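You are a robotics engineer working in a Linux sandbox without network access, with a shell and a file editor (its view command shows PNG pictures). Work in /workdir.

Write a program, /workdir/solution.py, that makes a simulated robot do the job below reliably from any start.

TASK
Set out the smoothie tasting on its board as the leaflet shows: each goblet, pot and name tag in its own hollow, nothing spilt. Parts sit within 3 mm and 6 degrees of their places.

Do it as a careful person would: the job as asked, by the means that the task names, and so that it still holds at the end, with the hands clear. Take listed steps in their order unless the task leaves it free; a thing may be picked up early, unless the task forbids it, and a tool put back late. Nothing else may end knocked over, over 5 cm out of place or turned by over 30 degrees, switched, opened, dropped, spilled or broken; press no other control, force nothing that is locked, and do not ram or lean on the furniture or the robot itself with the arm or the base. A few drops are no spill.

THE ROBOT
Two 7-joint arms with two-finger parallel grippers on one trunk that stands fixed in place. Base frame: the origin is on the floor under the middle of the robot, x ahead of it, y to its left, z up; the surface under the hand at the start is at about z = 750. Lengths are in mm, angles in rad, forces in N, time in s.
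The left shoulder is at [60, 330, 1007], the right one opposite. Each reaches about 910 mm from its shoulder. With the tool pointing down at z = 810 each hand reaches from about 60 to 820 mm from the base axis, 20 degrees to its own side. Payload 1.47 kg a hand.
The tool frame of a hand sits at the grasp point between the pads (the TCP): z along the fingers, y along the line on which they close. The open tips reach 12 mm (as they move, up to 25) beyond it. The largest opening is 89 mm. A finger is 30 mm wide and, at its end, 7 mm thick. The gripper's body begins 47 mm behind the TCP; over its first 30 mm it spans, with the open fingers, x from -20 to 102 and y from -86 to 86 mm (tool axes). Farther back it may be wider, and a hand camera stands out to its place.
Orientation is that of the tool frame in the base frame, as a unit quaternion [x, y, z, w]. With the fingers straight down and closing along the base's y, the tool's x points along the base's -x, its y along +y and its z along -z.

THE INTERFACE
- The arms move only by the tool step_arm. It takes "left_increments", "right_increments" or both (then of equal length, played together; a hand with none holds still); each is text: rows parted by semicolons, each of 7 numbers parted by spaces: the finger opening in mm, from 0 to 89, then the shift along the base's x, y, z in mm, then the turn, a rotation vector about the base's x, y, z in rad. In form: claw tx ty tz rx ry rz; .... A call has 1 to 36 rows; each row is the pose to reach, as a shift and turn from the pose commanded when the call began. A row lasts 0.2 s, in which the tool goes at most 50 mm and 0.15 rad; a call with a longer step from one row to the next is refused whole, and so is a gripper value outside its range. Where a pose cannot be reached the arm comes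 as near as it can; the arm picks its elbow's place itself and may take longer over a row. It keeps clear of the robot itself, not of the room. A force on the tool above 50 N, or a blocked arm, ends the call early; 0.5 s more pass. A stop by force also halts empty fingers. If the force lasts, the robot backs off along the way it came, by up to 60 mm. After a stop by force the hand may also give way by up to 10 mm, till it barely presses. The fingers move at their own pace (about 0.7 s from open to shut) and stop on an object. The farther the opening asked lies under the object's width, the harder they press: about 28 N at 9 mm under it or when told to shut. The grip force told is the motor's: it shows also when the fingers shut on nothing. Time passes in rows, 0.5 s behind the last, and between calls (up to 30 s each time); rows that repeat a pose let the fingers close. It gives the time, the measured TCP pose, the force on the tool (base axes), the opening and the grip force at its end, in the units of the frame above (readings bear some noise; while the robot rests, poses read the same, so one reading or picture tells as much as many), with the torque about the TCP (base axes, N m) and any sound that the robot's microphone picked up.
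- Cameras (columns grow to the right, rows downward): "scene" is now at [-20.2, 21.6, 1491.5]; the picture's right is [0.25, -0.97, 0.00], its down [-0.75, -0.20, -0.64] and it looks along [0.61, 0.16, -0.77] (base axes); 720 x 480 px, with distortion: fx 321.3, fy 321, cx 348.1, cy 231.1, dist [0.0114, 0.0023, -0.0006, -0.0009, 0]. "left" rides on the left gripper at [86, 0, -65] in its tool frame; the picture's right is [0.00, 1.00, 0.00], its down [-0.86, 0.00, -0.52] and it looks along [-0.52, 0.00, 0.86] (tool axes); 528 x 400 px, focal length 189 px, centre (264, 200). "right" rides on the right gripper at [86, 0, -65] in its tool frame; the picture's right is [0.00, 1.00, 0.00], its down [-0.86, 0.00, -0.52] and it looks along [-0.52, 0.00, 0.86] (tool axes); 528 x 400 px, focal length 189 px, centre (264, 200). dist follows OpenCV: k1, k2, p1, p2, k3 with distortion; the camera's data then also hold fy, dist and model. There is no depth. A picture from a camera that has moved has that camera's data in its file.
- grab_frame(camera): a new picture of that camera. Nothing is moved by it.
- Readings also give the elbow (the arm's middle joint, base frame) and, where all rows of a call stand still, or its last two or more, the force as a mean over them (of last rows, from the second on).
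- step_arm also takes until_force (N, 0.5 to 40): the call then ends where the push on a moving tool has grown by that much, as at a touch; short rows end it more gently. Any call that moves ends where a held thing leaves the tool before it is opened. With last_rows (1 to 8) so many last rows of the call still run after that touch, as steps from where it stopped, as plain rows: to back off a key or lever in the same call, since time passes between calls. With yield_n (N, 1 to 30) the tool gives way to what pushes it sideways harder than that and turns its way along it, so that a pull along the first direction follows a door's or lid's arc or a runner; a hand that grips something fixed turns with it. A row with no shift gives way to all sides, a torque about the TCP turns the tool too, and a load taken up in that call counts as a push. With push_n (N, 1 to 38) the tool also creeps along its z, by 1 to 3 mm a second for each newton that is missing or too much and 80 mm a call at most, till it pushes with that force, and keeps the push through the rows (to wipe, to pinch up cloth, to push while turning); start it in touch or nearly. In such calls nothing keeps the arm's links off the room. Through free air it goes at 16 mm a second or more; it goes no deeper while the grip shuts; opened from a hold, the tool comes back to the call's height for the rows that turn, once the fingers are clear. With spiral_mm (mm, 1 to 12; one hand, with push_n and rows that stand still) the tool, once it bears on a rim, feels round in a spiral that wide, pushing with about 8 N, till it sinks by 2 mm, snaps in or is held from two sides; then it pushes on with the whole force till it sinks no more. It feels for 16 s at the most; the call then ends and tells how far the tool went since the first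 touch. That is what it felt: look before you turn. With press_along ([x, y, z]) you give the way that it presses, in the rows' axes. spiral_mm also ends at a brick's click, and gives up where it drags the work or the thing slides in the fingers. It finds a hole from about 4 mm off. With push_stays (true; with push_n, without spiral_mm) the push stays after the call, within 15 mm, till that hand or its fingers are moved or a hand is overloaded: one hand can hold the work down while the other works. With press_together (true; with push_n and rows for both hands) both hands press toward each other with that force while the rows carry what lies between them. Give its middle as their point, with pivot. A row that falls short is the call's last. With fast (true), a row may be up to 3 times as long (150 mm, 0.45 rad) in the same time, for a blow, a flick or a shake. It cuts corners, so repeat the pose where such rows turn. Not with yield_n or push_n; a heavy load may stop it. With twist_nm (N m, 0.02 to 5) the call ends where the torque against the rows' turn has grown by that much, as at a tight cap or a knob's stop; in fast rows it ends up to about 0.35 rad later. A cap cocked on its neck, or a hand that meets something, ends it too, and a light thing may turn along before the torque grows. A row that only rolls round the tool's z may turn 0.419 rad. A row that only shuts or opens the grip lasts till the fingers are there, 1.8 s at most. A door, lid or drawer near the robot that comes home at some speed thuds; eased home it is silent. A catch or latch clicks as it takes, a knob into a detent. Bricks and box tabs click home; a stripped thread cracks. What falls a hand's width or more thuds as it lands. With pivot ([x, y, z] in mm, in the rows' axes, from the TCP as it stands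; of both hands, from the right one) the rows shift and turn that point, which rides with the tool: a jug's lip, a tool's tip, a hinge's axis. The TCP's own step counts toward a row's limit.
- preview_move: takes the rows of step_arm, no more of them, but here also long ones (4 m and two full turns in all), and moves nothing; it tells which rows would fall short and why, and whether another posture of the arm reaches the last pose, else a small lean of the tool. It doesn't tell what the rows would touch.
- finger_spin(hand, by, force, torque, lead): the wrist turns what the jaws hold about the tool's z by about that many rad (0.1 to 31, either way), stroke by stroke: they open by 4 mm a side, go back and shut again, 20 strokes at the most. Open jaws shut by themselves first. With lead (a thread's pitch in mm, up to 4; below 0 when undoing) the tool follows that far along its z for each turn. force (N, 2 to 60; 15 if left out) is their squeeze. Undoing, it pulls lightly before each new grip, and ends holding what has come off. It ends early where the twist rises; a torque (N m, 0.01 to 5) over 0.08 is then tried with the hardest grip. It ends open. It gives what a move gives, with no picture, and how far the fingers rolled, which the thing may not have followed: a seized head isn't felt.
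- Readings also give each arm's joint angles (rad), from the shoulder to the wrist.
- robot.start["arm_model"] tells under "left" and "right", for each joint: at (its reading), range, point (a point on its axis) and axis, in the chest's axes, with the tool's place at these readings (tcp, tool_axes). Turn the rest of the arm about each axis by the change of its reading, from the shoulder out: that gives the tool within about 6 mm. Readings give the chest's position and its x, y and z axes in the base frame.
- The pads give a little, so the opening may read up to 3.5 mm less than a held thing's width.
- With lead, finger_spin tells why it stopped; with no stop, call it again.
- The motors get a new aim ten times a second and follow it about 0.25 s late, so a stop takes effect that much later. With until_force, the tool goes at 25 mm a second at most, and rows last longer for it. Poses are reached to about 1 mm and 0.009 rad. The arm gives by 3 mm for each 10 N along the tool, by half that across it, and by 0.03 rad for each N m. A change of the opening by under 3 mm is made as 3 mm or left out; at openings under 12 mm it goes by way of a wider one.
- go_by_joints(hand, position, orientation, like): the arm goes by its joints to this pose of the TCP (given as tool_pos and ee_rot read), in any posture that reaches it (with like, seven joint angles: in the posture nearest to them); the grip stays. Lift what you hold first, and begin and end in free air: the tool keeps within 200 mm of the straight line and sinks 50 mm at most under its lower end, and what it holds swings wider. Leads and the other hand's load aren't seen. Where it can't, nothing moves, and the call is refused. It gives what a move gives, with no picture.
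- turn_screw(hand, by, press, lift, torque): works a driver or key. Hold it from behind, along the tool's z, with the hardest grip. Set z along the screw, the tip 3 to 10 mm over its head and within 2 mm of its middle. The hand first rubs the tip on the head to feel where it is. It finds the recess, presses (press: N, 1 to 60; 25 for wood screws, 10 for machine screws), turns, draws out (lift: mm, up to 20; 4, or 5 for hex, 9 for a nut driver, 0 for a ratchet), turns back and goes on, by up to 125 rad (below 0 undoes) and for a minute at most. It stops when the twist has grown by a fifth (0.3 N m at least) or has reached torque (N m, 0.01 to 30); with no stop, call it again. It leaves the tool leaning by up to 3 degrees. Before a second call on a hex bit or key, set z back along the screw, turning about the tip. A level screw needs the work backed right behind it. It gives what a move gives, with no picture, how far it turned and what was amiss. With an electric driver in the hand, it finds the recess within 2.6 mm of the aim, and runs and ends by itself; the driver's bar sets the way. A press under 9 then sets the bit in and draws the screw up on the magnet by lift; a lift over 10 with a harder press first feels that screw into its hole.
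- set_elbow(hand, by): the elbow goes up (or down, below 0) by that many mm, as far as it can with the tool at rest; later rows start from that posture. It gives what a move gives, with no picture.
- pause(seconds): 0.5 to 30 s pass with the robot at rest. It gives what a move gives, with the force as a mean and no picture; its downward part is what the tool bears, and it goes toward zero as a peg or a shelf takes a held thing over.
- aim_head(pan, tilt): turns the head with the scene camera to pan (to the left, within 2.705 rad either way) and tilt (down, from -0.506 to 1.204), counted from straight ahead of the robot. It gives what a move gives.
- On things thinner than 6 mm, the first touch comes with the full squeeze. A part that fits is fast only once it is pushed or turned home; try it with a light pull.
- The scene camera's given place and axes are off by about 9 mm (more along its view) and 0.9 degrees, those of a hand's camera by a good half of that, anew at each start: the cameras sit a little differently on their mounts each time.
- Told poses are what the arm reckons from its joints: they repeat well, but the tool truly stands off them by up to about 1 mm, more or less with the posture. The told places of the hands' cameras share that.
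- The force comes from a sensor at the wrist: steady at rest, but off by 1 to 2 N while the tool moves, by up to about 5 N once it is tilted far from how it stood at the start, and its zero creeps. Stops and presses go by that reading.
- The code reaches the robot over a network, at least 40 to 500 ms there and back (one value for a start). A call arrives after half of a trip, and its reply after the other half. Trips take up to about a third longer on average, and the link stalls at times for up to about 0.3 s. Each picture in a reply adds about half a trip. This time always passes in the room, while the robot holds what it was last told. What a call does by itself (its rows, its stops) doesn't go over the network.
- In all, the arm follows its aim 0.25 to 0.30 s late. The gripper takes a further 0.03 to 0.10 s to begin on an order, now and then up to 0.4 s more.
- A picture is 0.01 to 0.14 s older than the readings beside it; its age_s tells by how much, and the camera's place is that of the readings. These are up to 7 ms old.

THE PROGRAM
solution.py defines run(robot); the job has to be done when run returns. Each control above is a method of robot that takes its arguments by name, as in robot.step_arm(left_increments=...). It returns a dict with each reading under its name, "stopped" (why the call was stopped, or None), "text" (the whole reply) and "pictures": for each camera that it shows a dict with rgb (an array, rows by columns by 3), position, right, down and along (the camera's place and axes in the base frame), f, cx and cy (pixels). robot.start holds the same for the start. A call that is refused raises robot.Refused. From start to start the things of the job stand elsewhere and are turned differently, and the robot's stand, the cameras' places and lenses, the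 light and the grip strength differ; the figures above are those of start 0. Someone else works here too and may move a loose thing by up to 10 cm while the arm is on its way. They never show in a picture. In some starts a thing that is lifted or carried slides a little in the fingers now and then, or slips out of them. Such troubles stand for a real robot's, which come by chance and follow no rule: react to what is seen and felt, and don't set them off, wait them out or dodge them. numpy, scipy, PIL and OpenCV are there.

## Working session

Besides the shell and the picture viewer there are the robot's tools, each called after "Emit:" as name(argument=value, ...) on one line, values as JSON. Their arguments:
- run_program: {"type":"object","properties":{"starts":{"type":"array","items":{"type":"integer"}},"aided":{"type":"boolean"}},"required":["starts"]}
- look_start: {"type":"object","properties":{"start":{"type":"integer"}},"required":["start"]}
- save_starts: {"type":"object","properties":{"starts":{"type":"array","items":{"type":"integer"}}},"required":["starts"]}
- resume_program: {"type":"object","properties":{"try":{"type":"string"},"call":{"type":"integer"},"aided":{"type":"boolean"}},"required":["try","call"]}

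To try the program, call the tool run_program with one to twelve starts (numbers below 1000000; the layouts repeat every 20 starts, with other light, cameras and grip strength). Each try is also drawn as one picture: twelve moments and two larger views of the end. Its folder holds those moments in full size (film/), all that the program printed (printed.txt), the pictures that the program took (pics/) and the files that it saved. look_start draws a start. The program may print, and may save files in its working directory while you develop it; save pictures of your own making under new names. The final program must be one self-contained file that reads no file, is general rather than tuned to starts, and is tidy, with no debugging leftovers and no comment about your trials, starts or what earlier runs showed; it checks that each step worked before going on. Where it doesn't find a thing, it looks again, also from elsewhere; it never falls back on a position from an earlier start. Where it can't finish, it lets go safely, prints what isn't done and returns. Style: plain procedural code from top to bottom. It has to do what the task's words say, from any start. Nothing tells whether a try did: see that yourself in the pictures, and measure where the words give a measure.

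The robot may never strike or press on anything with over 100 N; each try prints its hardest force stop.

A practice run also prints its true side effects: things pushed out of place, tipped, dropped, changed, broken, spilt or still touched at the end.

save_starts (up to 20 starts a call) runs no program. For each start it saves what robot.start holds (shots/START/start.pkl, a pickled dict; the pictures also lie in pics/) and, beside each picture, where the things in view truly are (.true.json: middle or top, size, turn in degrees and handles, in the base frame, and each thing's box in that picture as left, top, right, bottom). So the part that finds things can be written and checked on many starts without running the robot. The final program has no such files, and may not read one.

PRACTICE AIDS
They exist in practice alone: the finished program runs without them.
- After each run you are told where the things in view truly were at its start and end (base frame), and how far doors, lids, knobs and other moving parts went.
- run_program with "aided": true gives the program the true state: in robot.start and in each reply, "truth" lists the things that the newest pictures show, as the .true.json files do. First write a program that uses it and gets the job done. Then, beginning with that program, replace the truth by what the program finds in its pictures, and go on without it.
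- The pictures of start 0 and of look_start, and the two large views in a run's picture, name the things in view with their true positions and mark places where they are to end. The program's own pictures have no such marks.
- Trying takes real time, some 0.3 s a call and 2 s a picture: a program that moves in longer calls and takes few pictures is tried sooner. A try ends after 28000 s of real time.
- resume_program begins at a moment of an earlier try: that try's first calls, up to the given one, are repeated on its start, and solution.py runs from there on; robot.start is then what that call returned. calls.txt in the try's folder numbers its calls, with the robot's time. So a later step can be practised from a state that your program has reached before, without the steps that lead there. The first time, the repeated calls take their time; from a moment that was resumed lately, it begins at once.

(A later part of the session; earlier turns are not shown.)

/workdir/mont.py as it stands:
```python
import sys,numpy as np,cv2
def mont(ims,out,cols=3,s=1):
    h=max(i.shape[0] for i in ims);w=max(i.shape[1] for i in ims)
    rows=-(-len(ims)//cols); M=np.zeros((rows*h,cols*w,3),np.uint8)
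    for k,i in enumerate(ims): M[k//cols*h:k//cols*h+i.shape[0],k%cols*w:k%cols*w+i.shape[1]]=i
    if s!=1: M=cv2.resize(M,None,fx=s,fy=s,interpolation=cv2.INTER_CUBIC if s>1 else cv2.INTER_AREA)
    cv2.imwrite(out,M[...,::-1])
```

```bash
cd /workdir; cat runs/005*/printed.txt | cut -c1-260 | head -90
```

```text
right None [300.1, -429.7, 999.7] [-0.222, -0.78, -0.131, 2.585, -0.094, 1.335, -2.562] 2.7
left None [299.5, 430.0, 999.9] [-0.22, -0.784, -0.138, 2.585, -0.096, 1.335, -2.56] 4.4
== red-stemmed goblet left 0 54.4 call 36
      held 42 62.1 [ -0.1  -0.3 -27.2] -90.0 0 50.7 18.4 [0.1, -0.1, 0.2]  []
   grip 50.7 18.4 [0.1, -0.1, 0.2] [-0.154, 0.328, -0.073, 2.026, 0.033, 0.791, -1.819]
      seen grip red-stemmed goblet [ -0.1  -0.3 -27.2] -90.0 0
      held 44 63.4 [  0.1  -0.1 -27.3] -90.0 0 50.7 19.1 [0.2, -0.2, -1.1]  []
      seen lift red-stemmed goblet [  0.1  -0.1 -27.3] -90.0 0
      held 46 65.5 [  0.    0.2 -27.9] -90.0 0 50.7 18.9 [-0.4, -0.4, -0.9]  []
      held 47 68.4 [  0.3  -0.9 -27.9] -90.0 0 50.7 18.3 [0.1, 0.2, -1.0]  []
      held 48 70.1 [  0.6  -0.9 -27.9] -90.0 0 50.7 19.1 [-0.1, -0.1, -0.7]  []
      seen over red-stemmed goblet [ -0.4  -0.9 -27.9] -90.0 0
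      held 50 72.5 [  0.3  -0.8 -28. ] -90.0 0 50.7 19.0 [0.2, 0.0, 0.5] stopped in row 8 (left hand): the force on the tool changed by as much as was asked; the commanded pose now lies on the row's line, as far along as the tool got []
   down to foot z 773.0 {'name': 'red-stemmed goblet', 'centre': [442.0, 223.0, 825.0], 'size': [51.0, 51.0, 105.0], 'yaw': -90.0, 'tilt': 0, 'foot_top_z': [773.0, 878.0]} [0.2, 0.0, 0.5] [0.089, -0.063, 0.182, 2.471, 0.019, 0.735, -1.318]
      held 51 89.8 [ -0.9  -0.2 -24.4] -87.0 9 50.4 18.2 [1.2, 2.0, 4.9]  []
   spiral None -0.122, 2.588, -0.087, 1.332, -2.574]
right_elbow: [-106.8, -297.0, 1250.9]
left joints allow a turn about the tool's z of: [1.745, -4.189]
the left tool went since the first touch: [4.0, -1.9, -4.4]
 768.4
      seen down red-stemmed goblet [ -0.9  -0.2 -24.4] -87.0 9
      held 53 91.8 [ -1.    2.9 -33.4] -80.0 0 61.2 0.0 [-0.2, -0.4, -0.3]  []
   STOP None [443.2 221.4 911.2] [445.9 222.2 913. ] [0.098, -0.168, 0.175, 2.389, 0.033, 0.92, -1.286]
   placed [3.5 1. ] {'name': 'red-stemmed goblet', 'centre': [445.0, 225.0, 815.0], 'size': [51.0, 51.0, 105.0], 'yaw': -80.0, 'tilt': 0, 'foot_top_z': [763.0, 868.0]}
== blue-stemmed goblet left 0 93.2 call 55
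      held 61 100.8 [  0.    0.3 -27.2] -90.0 0 50.7 18.0 [-0.8, -0.1, 1.1]  []
   grip 50.7 18.0 [-0.8, -0.1, 1.1] [-0.033, -0.037, -0.026, 2.512, -0.005, 0.668, -1.592]
      seen grip blue-stemmed goblet [  0.    0.3 -27.2] -90.0 0
      held 63 102.2 [ -0.1   0.2 -27. ] -90.0 0 50.7 18.6 [-0.3, 0.2, -1.0]  []
      seen lift blue-stemmed goblet [  0.9   0.2 -27. ] -90.0 0
   STOP stopped in row 6 (left hand): the held thing left the tool; the commanded pose is now the measured one [449.8 353.9 946.6] [449. 354. 952.] [-0.03, -0.241, -0.028, 2.354, -0.01, 1.028, -1.588]
      held 65 104.2 [ 1.820e+01  1.000e-01 -1.406e+02] -94.0 0 41.1 0.1 [-0.3, 0.1, 0.1] stopped in row 6 (left hand): the held thing left the tool; the commanded pose is now the measured one []
      held 66 106.7 [  26.5  200.5 -146.1] -94.0 0 41.1 0.1 [-0.3, -0.3, 0.3]  []
      held 67 108.4 [ 26.5 199.7 -57.4] -94.0 0 41.1 0.0 [0.3, -0.1, 0.4]  []
      seen over blue-stemmed goblet [ 26.5 199.7 -57.4] -94.0 0
   LOST {'name': 'blue-stemmed goblet', 'centre': [468.0, 354.0, 806.0], 'size': [51.0, 51.0, 105.0], 'yaw': -94.0, 'tilt': 0, 'foot_top_z': [754.0, 859.0]}
{'name': 'blue-stemmed goblet', 'centre': [468.0, 354.0, 806.0], 'size': [51.0, 51.0, 105.0], 'yaw': -94.0, 'tilt': 0, 'foot_top_z': [754.0, 859.0]}
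== green-stemmed goblet left 0 111.6 call 71
      held 77 120.2 [  0.1   0.5 -27.9] -90.0 0 50.7 19.0 [-0.6, 0.0, 0.2]  []
   grip 50.7 19.0 [-0.6, 0.0, 0.2] [-0.049, 0.293, 0.003, 2.077, -0.005, 0.775, -1.58]
      seen grip green-stemmed goblet [  0.1   0.5 -27.9] -90.0 0
      held 79 121.6 [  0.4   0.  -27.7] -90.0 0 50.7 18.5 [0.1, -0.2, -1.1]  []
      seen lift green-stemmed goblet [  0.4   0.  -27.7] -90.0 0
      held 81 123.7 [ -0.3  -0.1 -27.8] -90.0 0 50.7 18.5 [-0.1, 0.2, -1.4]  []
      held 82 126.8 [ -0.1  -0.1 -27.4] -90.0 0 50.7 18.2 [-0.1, -0.2, -0.7]  []
      held 83 128.5 [  0.4   0.5 -27.5] -90.0 0 50.7 19.2 [-0.1, 0.1, -0.7]  []
      seen over green-stemmed goblet [  0.4   0.5 -27.5] -90.0 0
      held 85 130.9 [  0.6   0.1 -27.9] -90.0 0 50.7 18.7 [-0.6, 0.1, -0.3] stopped in row 8 (left hand): the force on the tool changed by as much as was asked; the commanded pose now lies on the row's line, as far along as the tool got []
   down to foot z 772.9 {'name': 'green-stemmed goblet', 'centre': [442.0, 84.0, 825.0], 'size': [51.0, 51.0, 105.0], 'yaw': -90.0, 'tilt': 0, 'foot_top_z': [773.0, 878.0]} [-0.6, 0.1, -0.3] [0.262, 0.119, 0.314, 2.26, -0.054, 0.773, -0.923]
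      held 86 148.2 [ -0.4   2.  -23.8] -89.0 11 50.7 18.2 [4.6, 0.4, 2.4]  []
   spiral None -0.122, 2.588, -0.089, 1.332, -2.574]
right_elbow: [-106.8, -297.0, 1250.9]
left joints allow a turn about the tool's z of: [2.269, -4.014]
the left tool went since the first touch: [3.7, -3.8, -6.1]
 766.8
      seen down green-stemmed goblet [ -0.4   2.  -23.8] -89.0 11
      held 88 150.2 [  5.6 -53.  -55.8] -145.0 83 61.2 0.1 [0.0, -0.1, -0.3]  []
   STOP None [441.7  79.4 868.9] [445.4  80.  872. ] [0.267, 0.096, 0.318, 2.232, -0.042, 0.824, -0.88]
   placed [  9.5 -57. ] {'name': 'green-stemmed goblet', 'centre': [451.0, 27.0, 791.0], 'size': [51.0, 51.0, 105.0], 'yaw': -145.0, 'tilt': 83, 'foot_top_z': [755.0, 827.0]}
== yellow-stemmed goblet left 0 151.3 call 90
      held 96 160.4 [  0.4  -0.2 -27.5] -90.0 0 50.7 17.4 [-0.1, -0.3, 0.3]  []
   grip 50.7 17.4 [-0.1, -0.3, 0.3] [-0.098, 0.009, -0.187, 2.457, -0.002, 0.677, -1.775]
      seen grip yellow-stemmed goblet [  0.4  -0.2 -27.5] -90.0 0
      held 98 161.7 [  0.9  -0.1 -27.5] -90.0 0 50.7 18.4 [-0.2, -0.2, -1.3]  []
      seen lift yellow-stemmed goblet [  0.9  -0.1 -27.5] -90.0 0
      held 100 163.9 [  0.   -0.4 -26.6] -90.0 0 50.7 18.0 [-0.3, 0.2, -1.1]  []
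      held 101 168.2 [ -0.4  -1.2 -27.3] -90.0 0 50.7 18.5 [-0.3, -0.2, -0.8]  []
   STOP None [443.9  11.3 875.6] [440.5  14.  863. ] [0.342, 0.208, 0.367, 2.084, -0.106, 0.848, -0.719]
      held 102 170.0 [ 1.1 -0.3 -6.6] -100.0 4 48.9 13.9 [-1.8, 1.5, 19.9]  []
      seen over yellow-stemmed goblet [ 1.1 -0.3 -6.6] -100.0 4
   LOST {'name': 'yellow-stemmed goblet', 'centre': [445.0, 11.0, 869.0], 'size': [51.0, 51.0, 105.0], 'yaw': -100.0, 'tilt': 4, 'foot_top_z': [814.0, 924.0]}
   !! MOVED yellow-stemmed goblet [445.0, 11.0, 869.0] -100.0 -> [362.0, -1.0, 798.0] -83.0 87 during step_arm call 105
   STOP None [440.3  14.5 982.6] [443.9  11.3 995.6] [0.323, 0.075, 0.38, 1.913, -0.028, 1.157, -0.778]
{'name': 'yellow-stemmed goblet', 'centre': [362.0, -1.0, 798.0], 'size': [51.0, 51.0, 105.0], 'yaw': -83.0, 'tilt': 87, 'foot_top_z': [765.0, 832.0]}
== date pot right 0 180.2 call 109
      held 115 188.9 [  0.1   0.4 -20.8] -90.0 1 41.7 16.0 [-0.2, 0.4, 1.1]  []
   grip 41.7 16.0 [-0.2, 0.4, 1.1] [0.194, 0.188, 0.091, 2.395, -0.037, 0.555, -2.833]
      seen grip date pot [  0.1   0.4 -20.8] -90.0 1
      held 117 190.2 [  0.1   0.7 -20. ] -90.0 1 41.7 16.2 [0.0, -0.1, -0.4]  []
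      seen lift date pot [  1.1   0.7 -21. ] -90.0 1
      held 119 191.8 [  0.4   0.9 -20.9] -90.0 1 41.7 16.4 [0.0, 0.1, -0.7]  []
      held 120 193.4 [  0.4  -0.1 -20.6] -90.0 1 41.7 16.8 [0.3, 0.2, -0.5]  []
   !! MOVED yellow-stemmed goblet [362.0, -1.0, 798.0] -83.0 -> [360.0, 15.0, 798.0] -81.0 87 during step_arm call 121
      held 121 197.7 [ -0.2   0.8 -20.6] -90.0 2 41.7 16.5 [-0.2, -0.2, -0.7]  []
      held 122 198.8 [ -0.5   1.1 -20.7] -90.0 2 41.7 16.3 [0.1, -0.1, -0.5]  []
      seen over date pot [ -0.5   0.1 -20.7] -90.0 2
      held 124 201.4 [ -1.5  -0.1 -20.7] -90.0 5 41.7 15.8 [0.3, -0.1, 0.7] stopped in row 9 (right hand): the force on the tool changed by as much as was asked; the commanded pose now lies on the row's line, as far along as the tool got []
   down to foot z 771.7 {'name': 'date pot', 'centre': [374.0, 224.0, 787.0], 'size': [42.0, 42.0, 30.0], 'yaw': -90.0, 'tilt': 5, 'foot_top_z': [770.0, 805.0]} [0.3, -0.1, 0.7] [0.775, 0.775, 0.377, 1.442, -0.316, 0.977, -1.915]
      held 125 218.7 [ -6.1   0.6 -17.6] -89.0 25 41.7 16.0 [1.6, 2.1, 4.6]  []
   spiral None  0.384, 1.443, -0.33, 0.962, -1.918]
```

```bash
cd /workdir; python3 -c "
import pickle;from mont import *
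L=pickle.load(open('runs/005_start2/log.pkl','rb'))
print([(i,l['tag']) for i,l in enumerate(L) if i<22 or 'pre' in l['tag']])
def im(i): 
    a=L[i]['pic']['rgb'][::-1,::-1].copy(); cv2.putText(a,str(i)+' '+L[i]['tag'],(5,390),0,.5,(255,255,0)); return a
ix=[4,5,6,15,16,18,19,20]+[i for i,l in enumerate(L) if 'sesame pot' in l['tag'] and l['tag'].split()[0] in('pre','over')]+[i for i,l in enumerate(L) if 'date name' in l['tag'] and l['tag'].split()[0] in('pre','over')]
mont([im(i) for i in ix],'pics/a.png',3)
"
```

```text
[(0, 'scene'), (1, 'cal'), (2, 'cal'), (3, 'cal'), (4, 'cal'), (5, 'cal'), (6, 'cal'), (7, 'survey'), (8, 'cal'), (9, 'cal'), (10, 'cal'), (11, 'cal'), (12, 'cal'), (13, 'cal'), (14, 'survey'), (15, 'pre red-stemmed goblet'), (16, 'grip red-stemmed goblet'), (17, 'lift red-stemmed goblet'), (18, 'over red-stemmed goblet'), (19, 'down red-stemmed goblet'), (20, 'post red-stemmed goblet'), (21, 'pre blue-stemmed goblet'), (25, 'pre green-stemmed goblet'), (31, 'pre yellow-stemmed goblet'), (35, 'pre date pot'), (41, 'pre sesame pot'), (47, 'pre mango pot'), (53, 'pre berry pot'), (59, 'pre date name tag'), (65, 'pre sesame name tag'), (71, 'pre mango name tag'), (77, 'pre berry name tag')]
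```

View /workdir/pics/a.png

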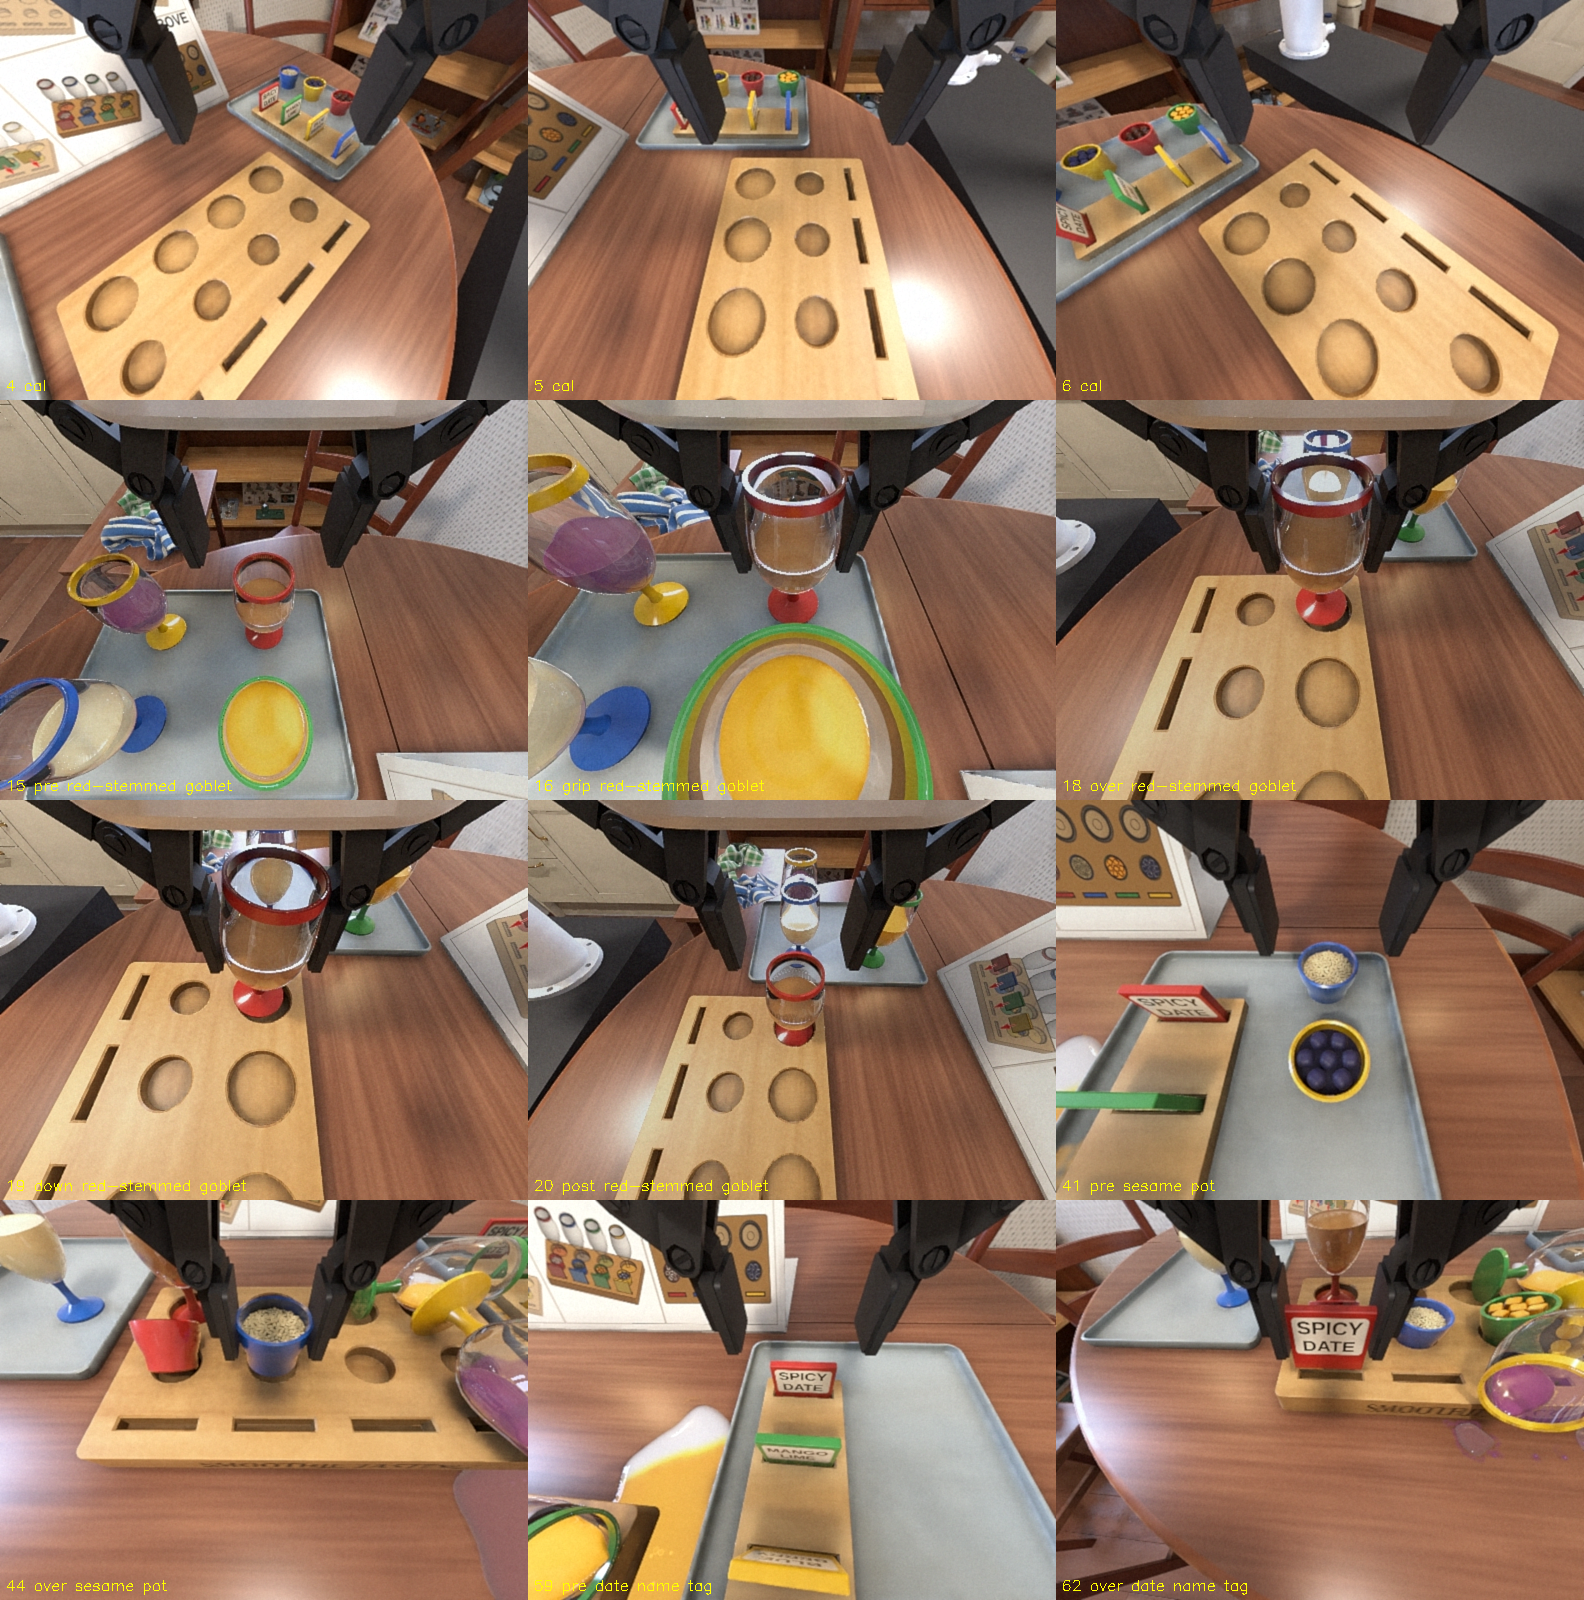

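```bash
cd /workdir; cat > cal1.py <<'E'
import pickle,sys,numpy as np,cv2
from scipy.spatial.transform import Rotation as Rot
from scipy.optimize import least_squares
from mont import mont
np.set_printoptions(suppress=True,linewidth=200,precision=3)
def camof(pic,m=np.zeros(6),df=0):
    A=np.array([pic['right'],pic['down'],pic['along']]).T
    u,_,v=np.linalg.svd(A);A=u@v
    return dict(p=pic['position']+A@m[:3],A=A@Rot.from_rotvec(m[3:]/100).as_matrix(),f=pic['f']+df,c=np.array([pic['cx'],pic['cy']])-.5)
def proj(c,P):
    q=(P-c['p'])@c['A']; return c['f']*q[...,:2]/q[...,2:]+c['c']
def place(b,P):
    a=b[3]/100;R=np.array([[np.cos(a),-np.sin(a),0],[np.sin(a),np.cos(a),0],[0,0,1]]);return P@R.T+b[:3]
def outline():
    P=[];N=[]
    for s in(-1,1):
        for y in np.arange(-134,135,4.): P.append([s*85,y,0]);N.append([s,0,0])
        for x in np.arange(-74,75,4.): P.append([x,s*145,0]);N.append([0,s,0])
    return np.array(P,float),np.array(N,float)
def normals(c,P,N):
    T=np.cross([0,0,1],N);u=proj(c,P);t=proj(c,P+T*.1)-u;t/=np.linalg.norm(t,axis=1,keepdims=True)
    n=np.stack([t[:,1],-t[:,0]],1);n*=np.sign(((proj(c,P+N*.1)-u)*n).sum(1))[:,None];return u,n
def profiles(img,u,n,L,st=.25):
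    s=np.arange(-L,L+1e-6,st);t=np.stack([-n[:,1],n[:,0]],1);o=0
    for k in(-1.5,-.5,.5,1.5):
        q=(u[:,None]+s[None,:,None]*n[:,None]+k*t[:,None]).astype(np.float32)
        o=o+cv2.remap(img,q[...,0],q[...,1],cv2.INTER_CUBIC,borderMode=cv2.BORDER_REPLICATE)/4
    return s,o
from scipy.ndimage import gaussian_filter1d
def edges(pic,c,P,N,L,w=(0,1,-.5)):
    u,n=normals(c,P,N);img=pic['rgb'].astype(np.float32)
    s,pr=profiles(img,u,n,L+3);g=-gaussian_filter1d(pr@np.array(w),2.5,axis=1,order=1)*4
    g[:,np.abs(s)>L]=-99;k=np.clip(g.argmax(1),1,len(s)-2);i=np.arange(len(k));a,b,cc=g[i,k-1],g[i,k],g[i,k+1]
    d=s[k]+.25*np.clip(.5*(a-cc)/np.minimum(a-2*b+cc,-1e-6),-.5,.5)
    ok=(b>3)&(np.abs(d)<L-.3)&(u[:,0]>5)&(u[:,0]<522)&(u[:,1]>5)&(u[:,1]<394)&(pr.max(2).min(1)>60 if len(P)==212 else True)&(((P-c['p'])@c['A'])[:,2]>10)
    return u+d[:,None]*n,n,ok,b
if __name__=='__main__':
    L=pickle.load(open(sys.argv[1],'rb'));P0,N0=outline()
    for h in('left','right'):
        V=[l for l in L if l['tag']=='cal' and l['hand']==h];tb=V[0]['truth']['tasting board']
        for mode in (0,1):
            x=np.r_[np.zeros(6),tb['centre'][:2],773,np.radians(tb['yaw']+90)*100,0,0,0]
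            def mod(x): return place(x[6:10],P0+N0*x[10]+N0*[1,0,0]*x[12])
            for Ls in(8,5,3,2):
                E=[edges(v['pic'],camof(v['pic'],x[:6],x[11]),mod(x),place(x[6:10]*[0,0,0,1],N0),Ls) for v in V]
                def res(x,sep=False):
                    r=[((proj(camof(v['pic'],x[:6],x[11]),mod(x))-e[0])*e[1]).sum(1)[e[2]] for v,e in zip(V,E)]
                    return r if sep else np.r_[np.concatenate(r),x[11]*(0 if mode else 1e3)]
                x=least_squares(res,x,loss='soft_l1',f_scale=.3).x
            print(h,x,[round(float(np.median(np.abs(r))),2) for r in res(x,1)])
        for v,e in zip(V,E):
            f=lambda b:((proj(camof(v['pic'],x[:6],x[11]),place(np.r_[b[:3],b[3]],P0+N0*x[10]+N0*[1,0,0]*x[12]))-e[0])*e[1]).sum(1)[e[2]]
            o=least_squares(f,x[6:10],loss='soft_l1',f_scale=.3);print('   ',o.x-x[6:10],np.median(np.abs(o.fun)).round(2),len(o.fun))
E
python3 cal1.py runs/005_start2/log.pkl
python3 -c "
import pickle,numpy as np
from scipy.spatial.transform import Rotation as Rot
np.set_printoptions(suppress=True,linewidth=200,precision=2)
L=pickle.load(open('runs/005_start2/log.pkl','rb'))
for l in L[1:16]:
    h=l['hand'];c=l['pic'];R=Rot.from_quat(l['last'][h+'_ee_rot']).as_matrix()
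    A=np.array([c['right'],c['down'],c['along']])
    print(h,A@(l['last'][h+'_tool_pos']-c['position']),R.T@(c['position']-l['last'][h+'_tool_pos']),100*(R.T@c['right'])[[0,2]],100*R.T@c['along'])
"
```

```text
left [  1.963  -0.014  -0.67   -0.882  -0.587   0.551 395.287 119.65  772.836  -0.085   0.213   0.     -0.115] [0.07, 0.1, 0.1, 0.08, 0.11, 0.16]
left [  1.972   0.051  -0.844  -0.883  -0.592   0.548 395.284 119.638 772.995  -0.084   0.103   0.194  -0.065] [0.07, 0.1, 0.11, 0.09, 0.1, 0.15]
    [-0.036  0.038  0.08   0.004] 0.06 212
    [ 0.002 -0.107  0.024 -0.04 ] 0.08 204
    [ 0.047 -0.014 -0.253  0.028] 0.07 179
    [ 0.019  0.245  0.132 -0.053] 0.05 201
    [-0.044  0.031 -0.044  0.065] 0.11 151
    [ 0.065 -0.029  0.119  0.088] 0.12 182
right [  4.438  -5.667   3.708  -0.008   0.626  -0.64  395.861 119.319 773.842   0.016  -0.294   0.      0.177] [0.12, 0.14, 0.1, 0.2, 0.15, 0.09]
right [  4.291  -5.498   3.022  -0.024   0.693  -0.664 395.828 119.226 774.256   0.057  -0.613   0.851   0.315] [0.08, 0.07, 0.07, 0.16, 0.18, 0.09]
    [ 0.004 -0.159  0.161  0.018] 0.05 212
    [0.018 0.131 0.102 0.003] 0.07 189
    [-0.005 -0.023  0.026 -0.013] 0.07 194
    [-0.158  0.002 -0.165  0.064] 0.04 174
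    [ 0.238 -0.181 -0.075 -0.093] 0.07 146
    [-0.085  0.058 -0.074 -0.002] 0.08 159
right [-0.46 40.79 99.37] [ 86.25   0.27 -64.05] [ 0.11 -0.15] [-51.63   0.19  85.64]
right [-0.78 40.54 99.98] [ 86.36   0.43 -64.66] [ 0.19 -0.3 ] [-51.66   0.36  85.62]
right [-0.25 40.59 99.42] [ 86.1    0.04 -64.19] [ 0.06 -0.24] [-51.64   0.23  85.63]
right [-0.68 41.04 99.65] [ 86.5    0.46 -64.27] [ 0.19 -0.08] [-51.52   0.16  85.71]
right [ -0.18  41.16 100.03] [ 86.9    0.22 -64.4 ] [0.05 0.13] [-51.64  -0.1   85.64]
right [ 0.06 40.85 99.47] [ 86.32  -0.09 -64.13] [0.1  0.08] [-51.61  -0.02  85.66]
right [-0.4  40.64 99.52] [ 86.26   0.39 -64.15] [-0.06 -0.1 ] [-51.73   0.06  85.57]
left [  0.11  40.92 100.64] [ 86.94  -0.14 -65.15] [ 0.02 -0.01] [-51.55   0.02  85.69]
left [ -0.08  41.2  100.56] [ 87.17   0.06 -64.88] [0.06 0.06] [-51.6   -0.02  85.67]
left [ -0.34  40.8  100.51] [ 86.76   0.04 -65.12] [ 0.23 -0.15] [-51.53   0.24  85.7 ]
left [ -0.29  40.37 100.37] [ 86.5    0.25 -64.95] [-0.12 -0.22] [-51.79   0.13  85.56]
left [ -0.5   40.42 100.84] [ 86.72   0.28 -65.45] [ 0.11 -0.18] [-51.67   0.21  85.62]
left [ -0.64  39.95 100.48] [ 86.31   0.75 -65.13] [-0.01  0.13] [-51.92  -0.12  85.46]
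left [ -0.36  40.22 100.79] [ 86.69   0.23 -65.28] [0.16 0.02] [-51.9    0.06  85.48]
left [ -0.52  40.31 100.41] [ 86.5    0.34 -65.  ] [ 0.11 -0.13] [-51.81   0.16  85.53]
```

```bash
cd /workdir; cat > cal2.py <<'E'
from cal1 import *
L=pickle.load(open('runs/005_start2/log.pkl','rb'))
M={'left':np.array([1.963,-0.014,-0.67,-0.882,-0.587,0.551]),'right':np.array([4.438,-5.667,3.708,-0.008,0.626,-0.64])}
B={'left':np.array([395.287,119.65,772.836,-0.085]),'right':np.array([395.861,119.319,773.842,0.016])}
def warp(l,o,u,v,w,h,b=None):
    g=np.asarray(o)+np.arange(w)[None,:,None]*np.asarray(u)+np.arange(h)[:,None,None]*np.asarray(v)
    if b is not None:g=place(b,g)
    p=proj(camof(l['pic'],M[l['hand']]),g).astype(np.float32)
    return cv2.remap(l['pic']['rgb'],p[...,0],p[...,1],cv2.INTER_CUBIC)
if __name__=='__main__':
    ims=[]
    for i in (9,12,13,10):
        im=warp(L[i],[90,-0,0],[0,-1/6,0],[-1/6,0,0],400,1080,B['left']).copy()
        for cx,r in((49,23.5),(-16.5,17.5)):
            for rr in(r,r+1.5):
                for a in np.arange(0,6.28,.2): im[int(round((90-cx+rr*np.cos(a))*6)),int(round((35+rr*np.sin(a))*6))]=(0,0,255)
        for x in (-68,-61):im[(90-x)*6,::6]=(0,0,255)
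        for y in (35-24,35+24):im[900:1000:6,y*6]=(0,0,255)
        ims.append(im)
    mont(ims,'pics/a.png',4)
    # free circle / line fits
    for i in (9,10,12,13,2,5):
        l=L[i];h=l['hand'];c=camof(l['pic'],M[h]);b=B[h];out=[]
        for cx,r in((49,23.5),(-16.5,17.5)):
          for cy in(35,-35,-105):
            a=np.arange(0,6.28,.1);N=np.stack([np.cos(a),np.sin(a),0*a],1)
            f=lambda x:place(b,N*x[2]+[x[0],x[1],-.0])
            e=edges(l['pic'],c,f([cx,cy,r]),-N,3)
            if e[2].sum()<40: continue
            o=least_squares(lambda x:((proj(c,f(x))-e[0])*e[1]).sum(1)[e[2]],[cx,cy,r],loss='soft_l1',f_scale=.3)
            out.append(o.x)
        print(i,np.round(c['p']-b[:3]),*np.round(out,1))
        out=[]
        for cy in (35,-35,-105):
            o=[]
            for x,s in((-68,1),(-61,-1)):
                P=np.array([[x,cy+y,-1.5] for y in range(-16,17,2)],float);N=P*0+[s,0,0]
                e=edges(l['pic'],c,place(b,P),N,3)
                if e[2].sum()>5:o.append(x+least_squares(lambda d:((proj(c,place(b,P+[d[0],0,0]))-e[0])*e[1]).sum(1)[e[2]],[0.],loss='soft_l1').x[0])
            for y,s in((-24,1),(24,-1)):
                P=np.array([[x,cy+y,-1.5] for x in (-65.5,-64.5,-63.5)],float);N=P*0+[0,s,0]
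                e=edges(l['pic'],c,place(b,P),N,3)
                if e[2].sum()>1:o.append(cy+y+least_squares(lambda d:((proj(c,place(b,P+[0,d[0],0]))-e[0])*e[1]).sum(1)[e[2]],[0.],loss='soft_l1').x[0])
            print('      slot',np.round(o,1),end='')
        print()
E
python3 cal2.py
```

```text
9 [-57.   0. 153.] [49.2 34.6 23.5] [ 49.1 -35.   23.5] [  49.3 -104.4   23.6] [-16.3  34.4  17.5] [-16.4 -34.8  17.5] [ -16.2 -104.5   17.5]
      slot [-67.9 -60.2  10.9  58.9]      slot [-67.8 -60.1 -59.4 -11.4]      slot [ -67.8  -60.3 -129.8  -81.5]
10 [-89.   1. 199.] [49.4 35.  23.6] [ 49.5 -34.5  23.8] [-16.4  34.7  17.6] [-16.2 -34.6  17.6] [ -16.1 -104.4   17.5]
      slot [-67.9 -59.7  10.9  58.6]      slot [-67.7 -60.  -59.4 -10.9]      slot [ -67.7  -59.8 -129.5  -81.5]
12 [ -2. -88. 193.] [49.5 33.9 23.8] [ 49.7 -35.6  23.6] [  49.8 -105.2   23.7] [-16.   34.1  17.5] [-15.8 -35.5  17.6] [ -16.  -105.2   17.6]
      slot [-68.7 -60.4  11.   58.6]      slot [-68.4 -60.3 -59.2 -11.4]      slot [ -68.3  -60.1 -129.6  -81.9]
13 [ 40. -64. 193.] [50.3 34.1 23.8] [ 50.  -34.9  24. ] [  50.1 -105.2   23.6] [-15.6  34.3  17.7] [-15.7 -35.7  17.9] [ -15.6 -105.1   17.6]
      slot [-68.4 -60.8  11.1  59.9]      slot [-68.7 -60.5 -59.4 -10.5]      slot [-68.2 -60.5 -80.8]
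2 [-59. -55. 145.] [48.9 34.3 23.5] [ 49.  -34.8  23.3] [  49.  -104.3   23.4] [-16.3  34.2  17.2] [-16.5 -34.8  17.4] [ -16.3 -104.3   17.4]
      slot [-67.4 -60.   11.4  59. ]      slot [-67.6 -60.2 -58.5 -11.1]      slot [ -67.6  -60.2 -128.8  -80.6]
5 [  5.  31. 184.] [49.6 35.1 23.5] [ 50.  -33.9  23.6] [  49.9 -103.4   23.5] [-15.5  35.1  17.6] [-15.6 -34.   17.6] [ -15.3 -103.7   17.3]
      slot [-67.9 -60.   11.4  59. ]      slot [-68.  -60.  -58.7 -10.8]      slot [ -67.8  -60.1 -129.3  -81.2]
```

View /workdir/pics/a.png

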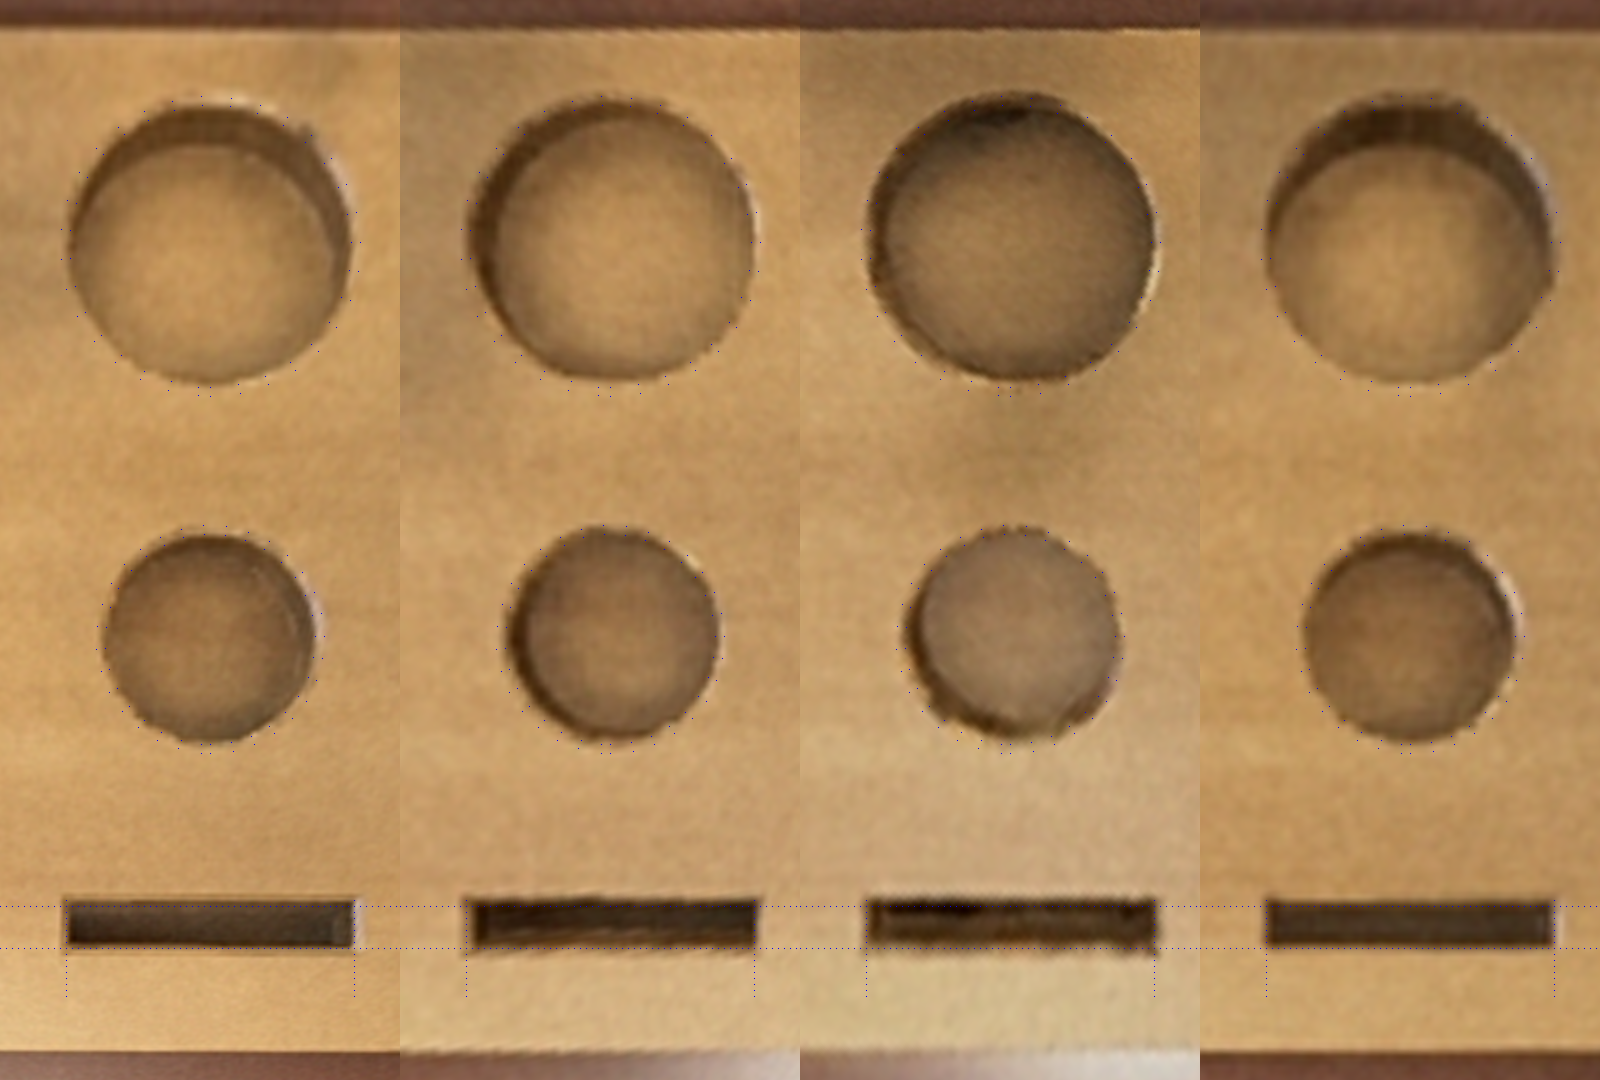

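```bash
cd /workdir; cat > cal3.py <<'E'
from cal2 import *
L3=pickle.load(open('runs/003_start2/log.pkl','rb'))
def side(l,xy,z0,H,Wd,s):
    c=camof(l['pic'],M[l['hand']]);d=np.r_[xy,0]-c['p'];d[2]=0;d/=np.linalg.norm(d);r=np.cross(d,[0,0,1])
    im=warp(l,np.r_[xy,z0+H]-r*Wd/2,r/s,[0,0,-1/s],int(Wd*s),int(H*s)).copy()
    for z in range(0,H,5): cv2.line(im,(0,(H-z)*s),(8+8*(z%10==0),(H-z)*s),(255,0,255));im[min((H-z)*s,H*s-1),::5*s]=(255,0,255)
    for x in range(0,Wd,5): im[::s,x*s]=(255,0,255)
    print(c['p']-np.r_[xy,z0]);return im
ims=[side(L3[7],[448.1,354.6],744,120,60,8),side(L3[11],[409.9,-208.8],744,50,60,8),side(L3[11],[404.9,-115.7],744,60,60,8)]
mont([ims[0],np.vstack(ims[1:])],'pics/a.png',2,1.3)
E
python3 cal3.py
```

```text
[-206.202   46.36   119.712]
[-105.881   97.557  109.375]
[-100.881    4.457  109.375]
```

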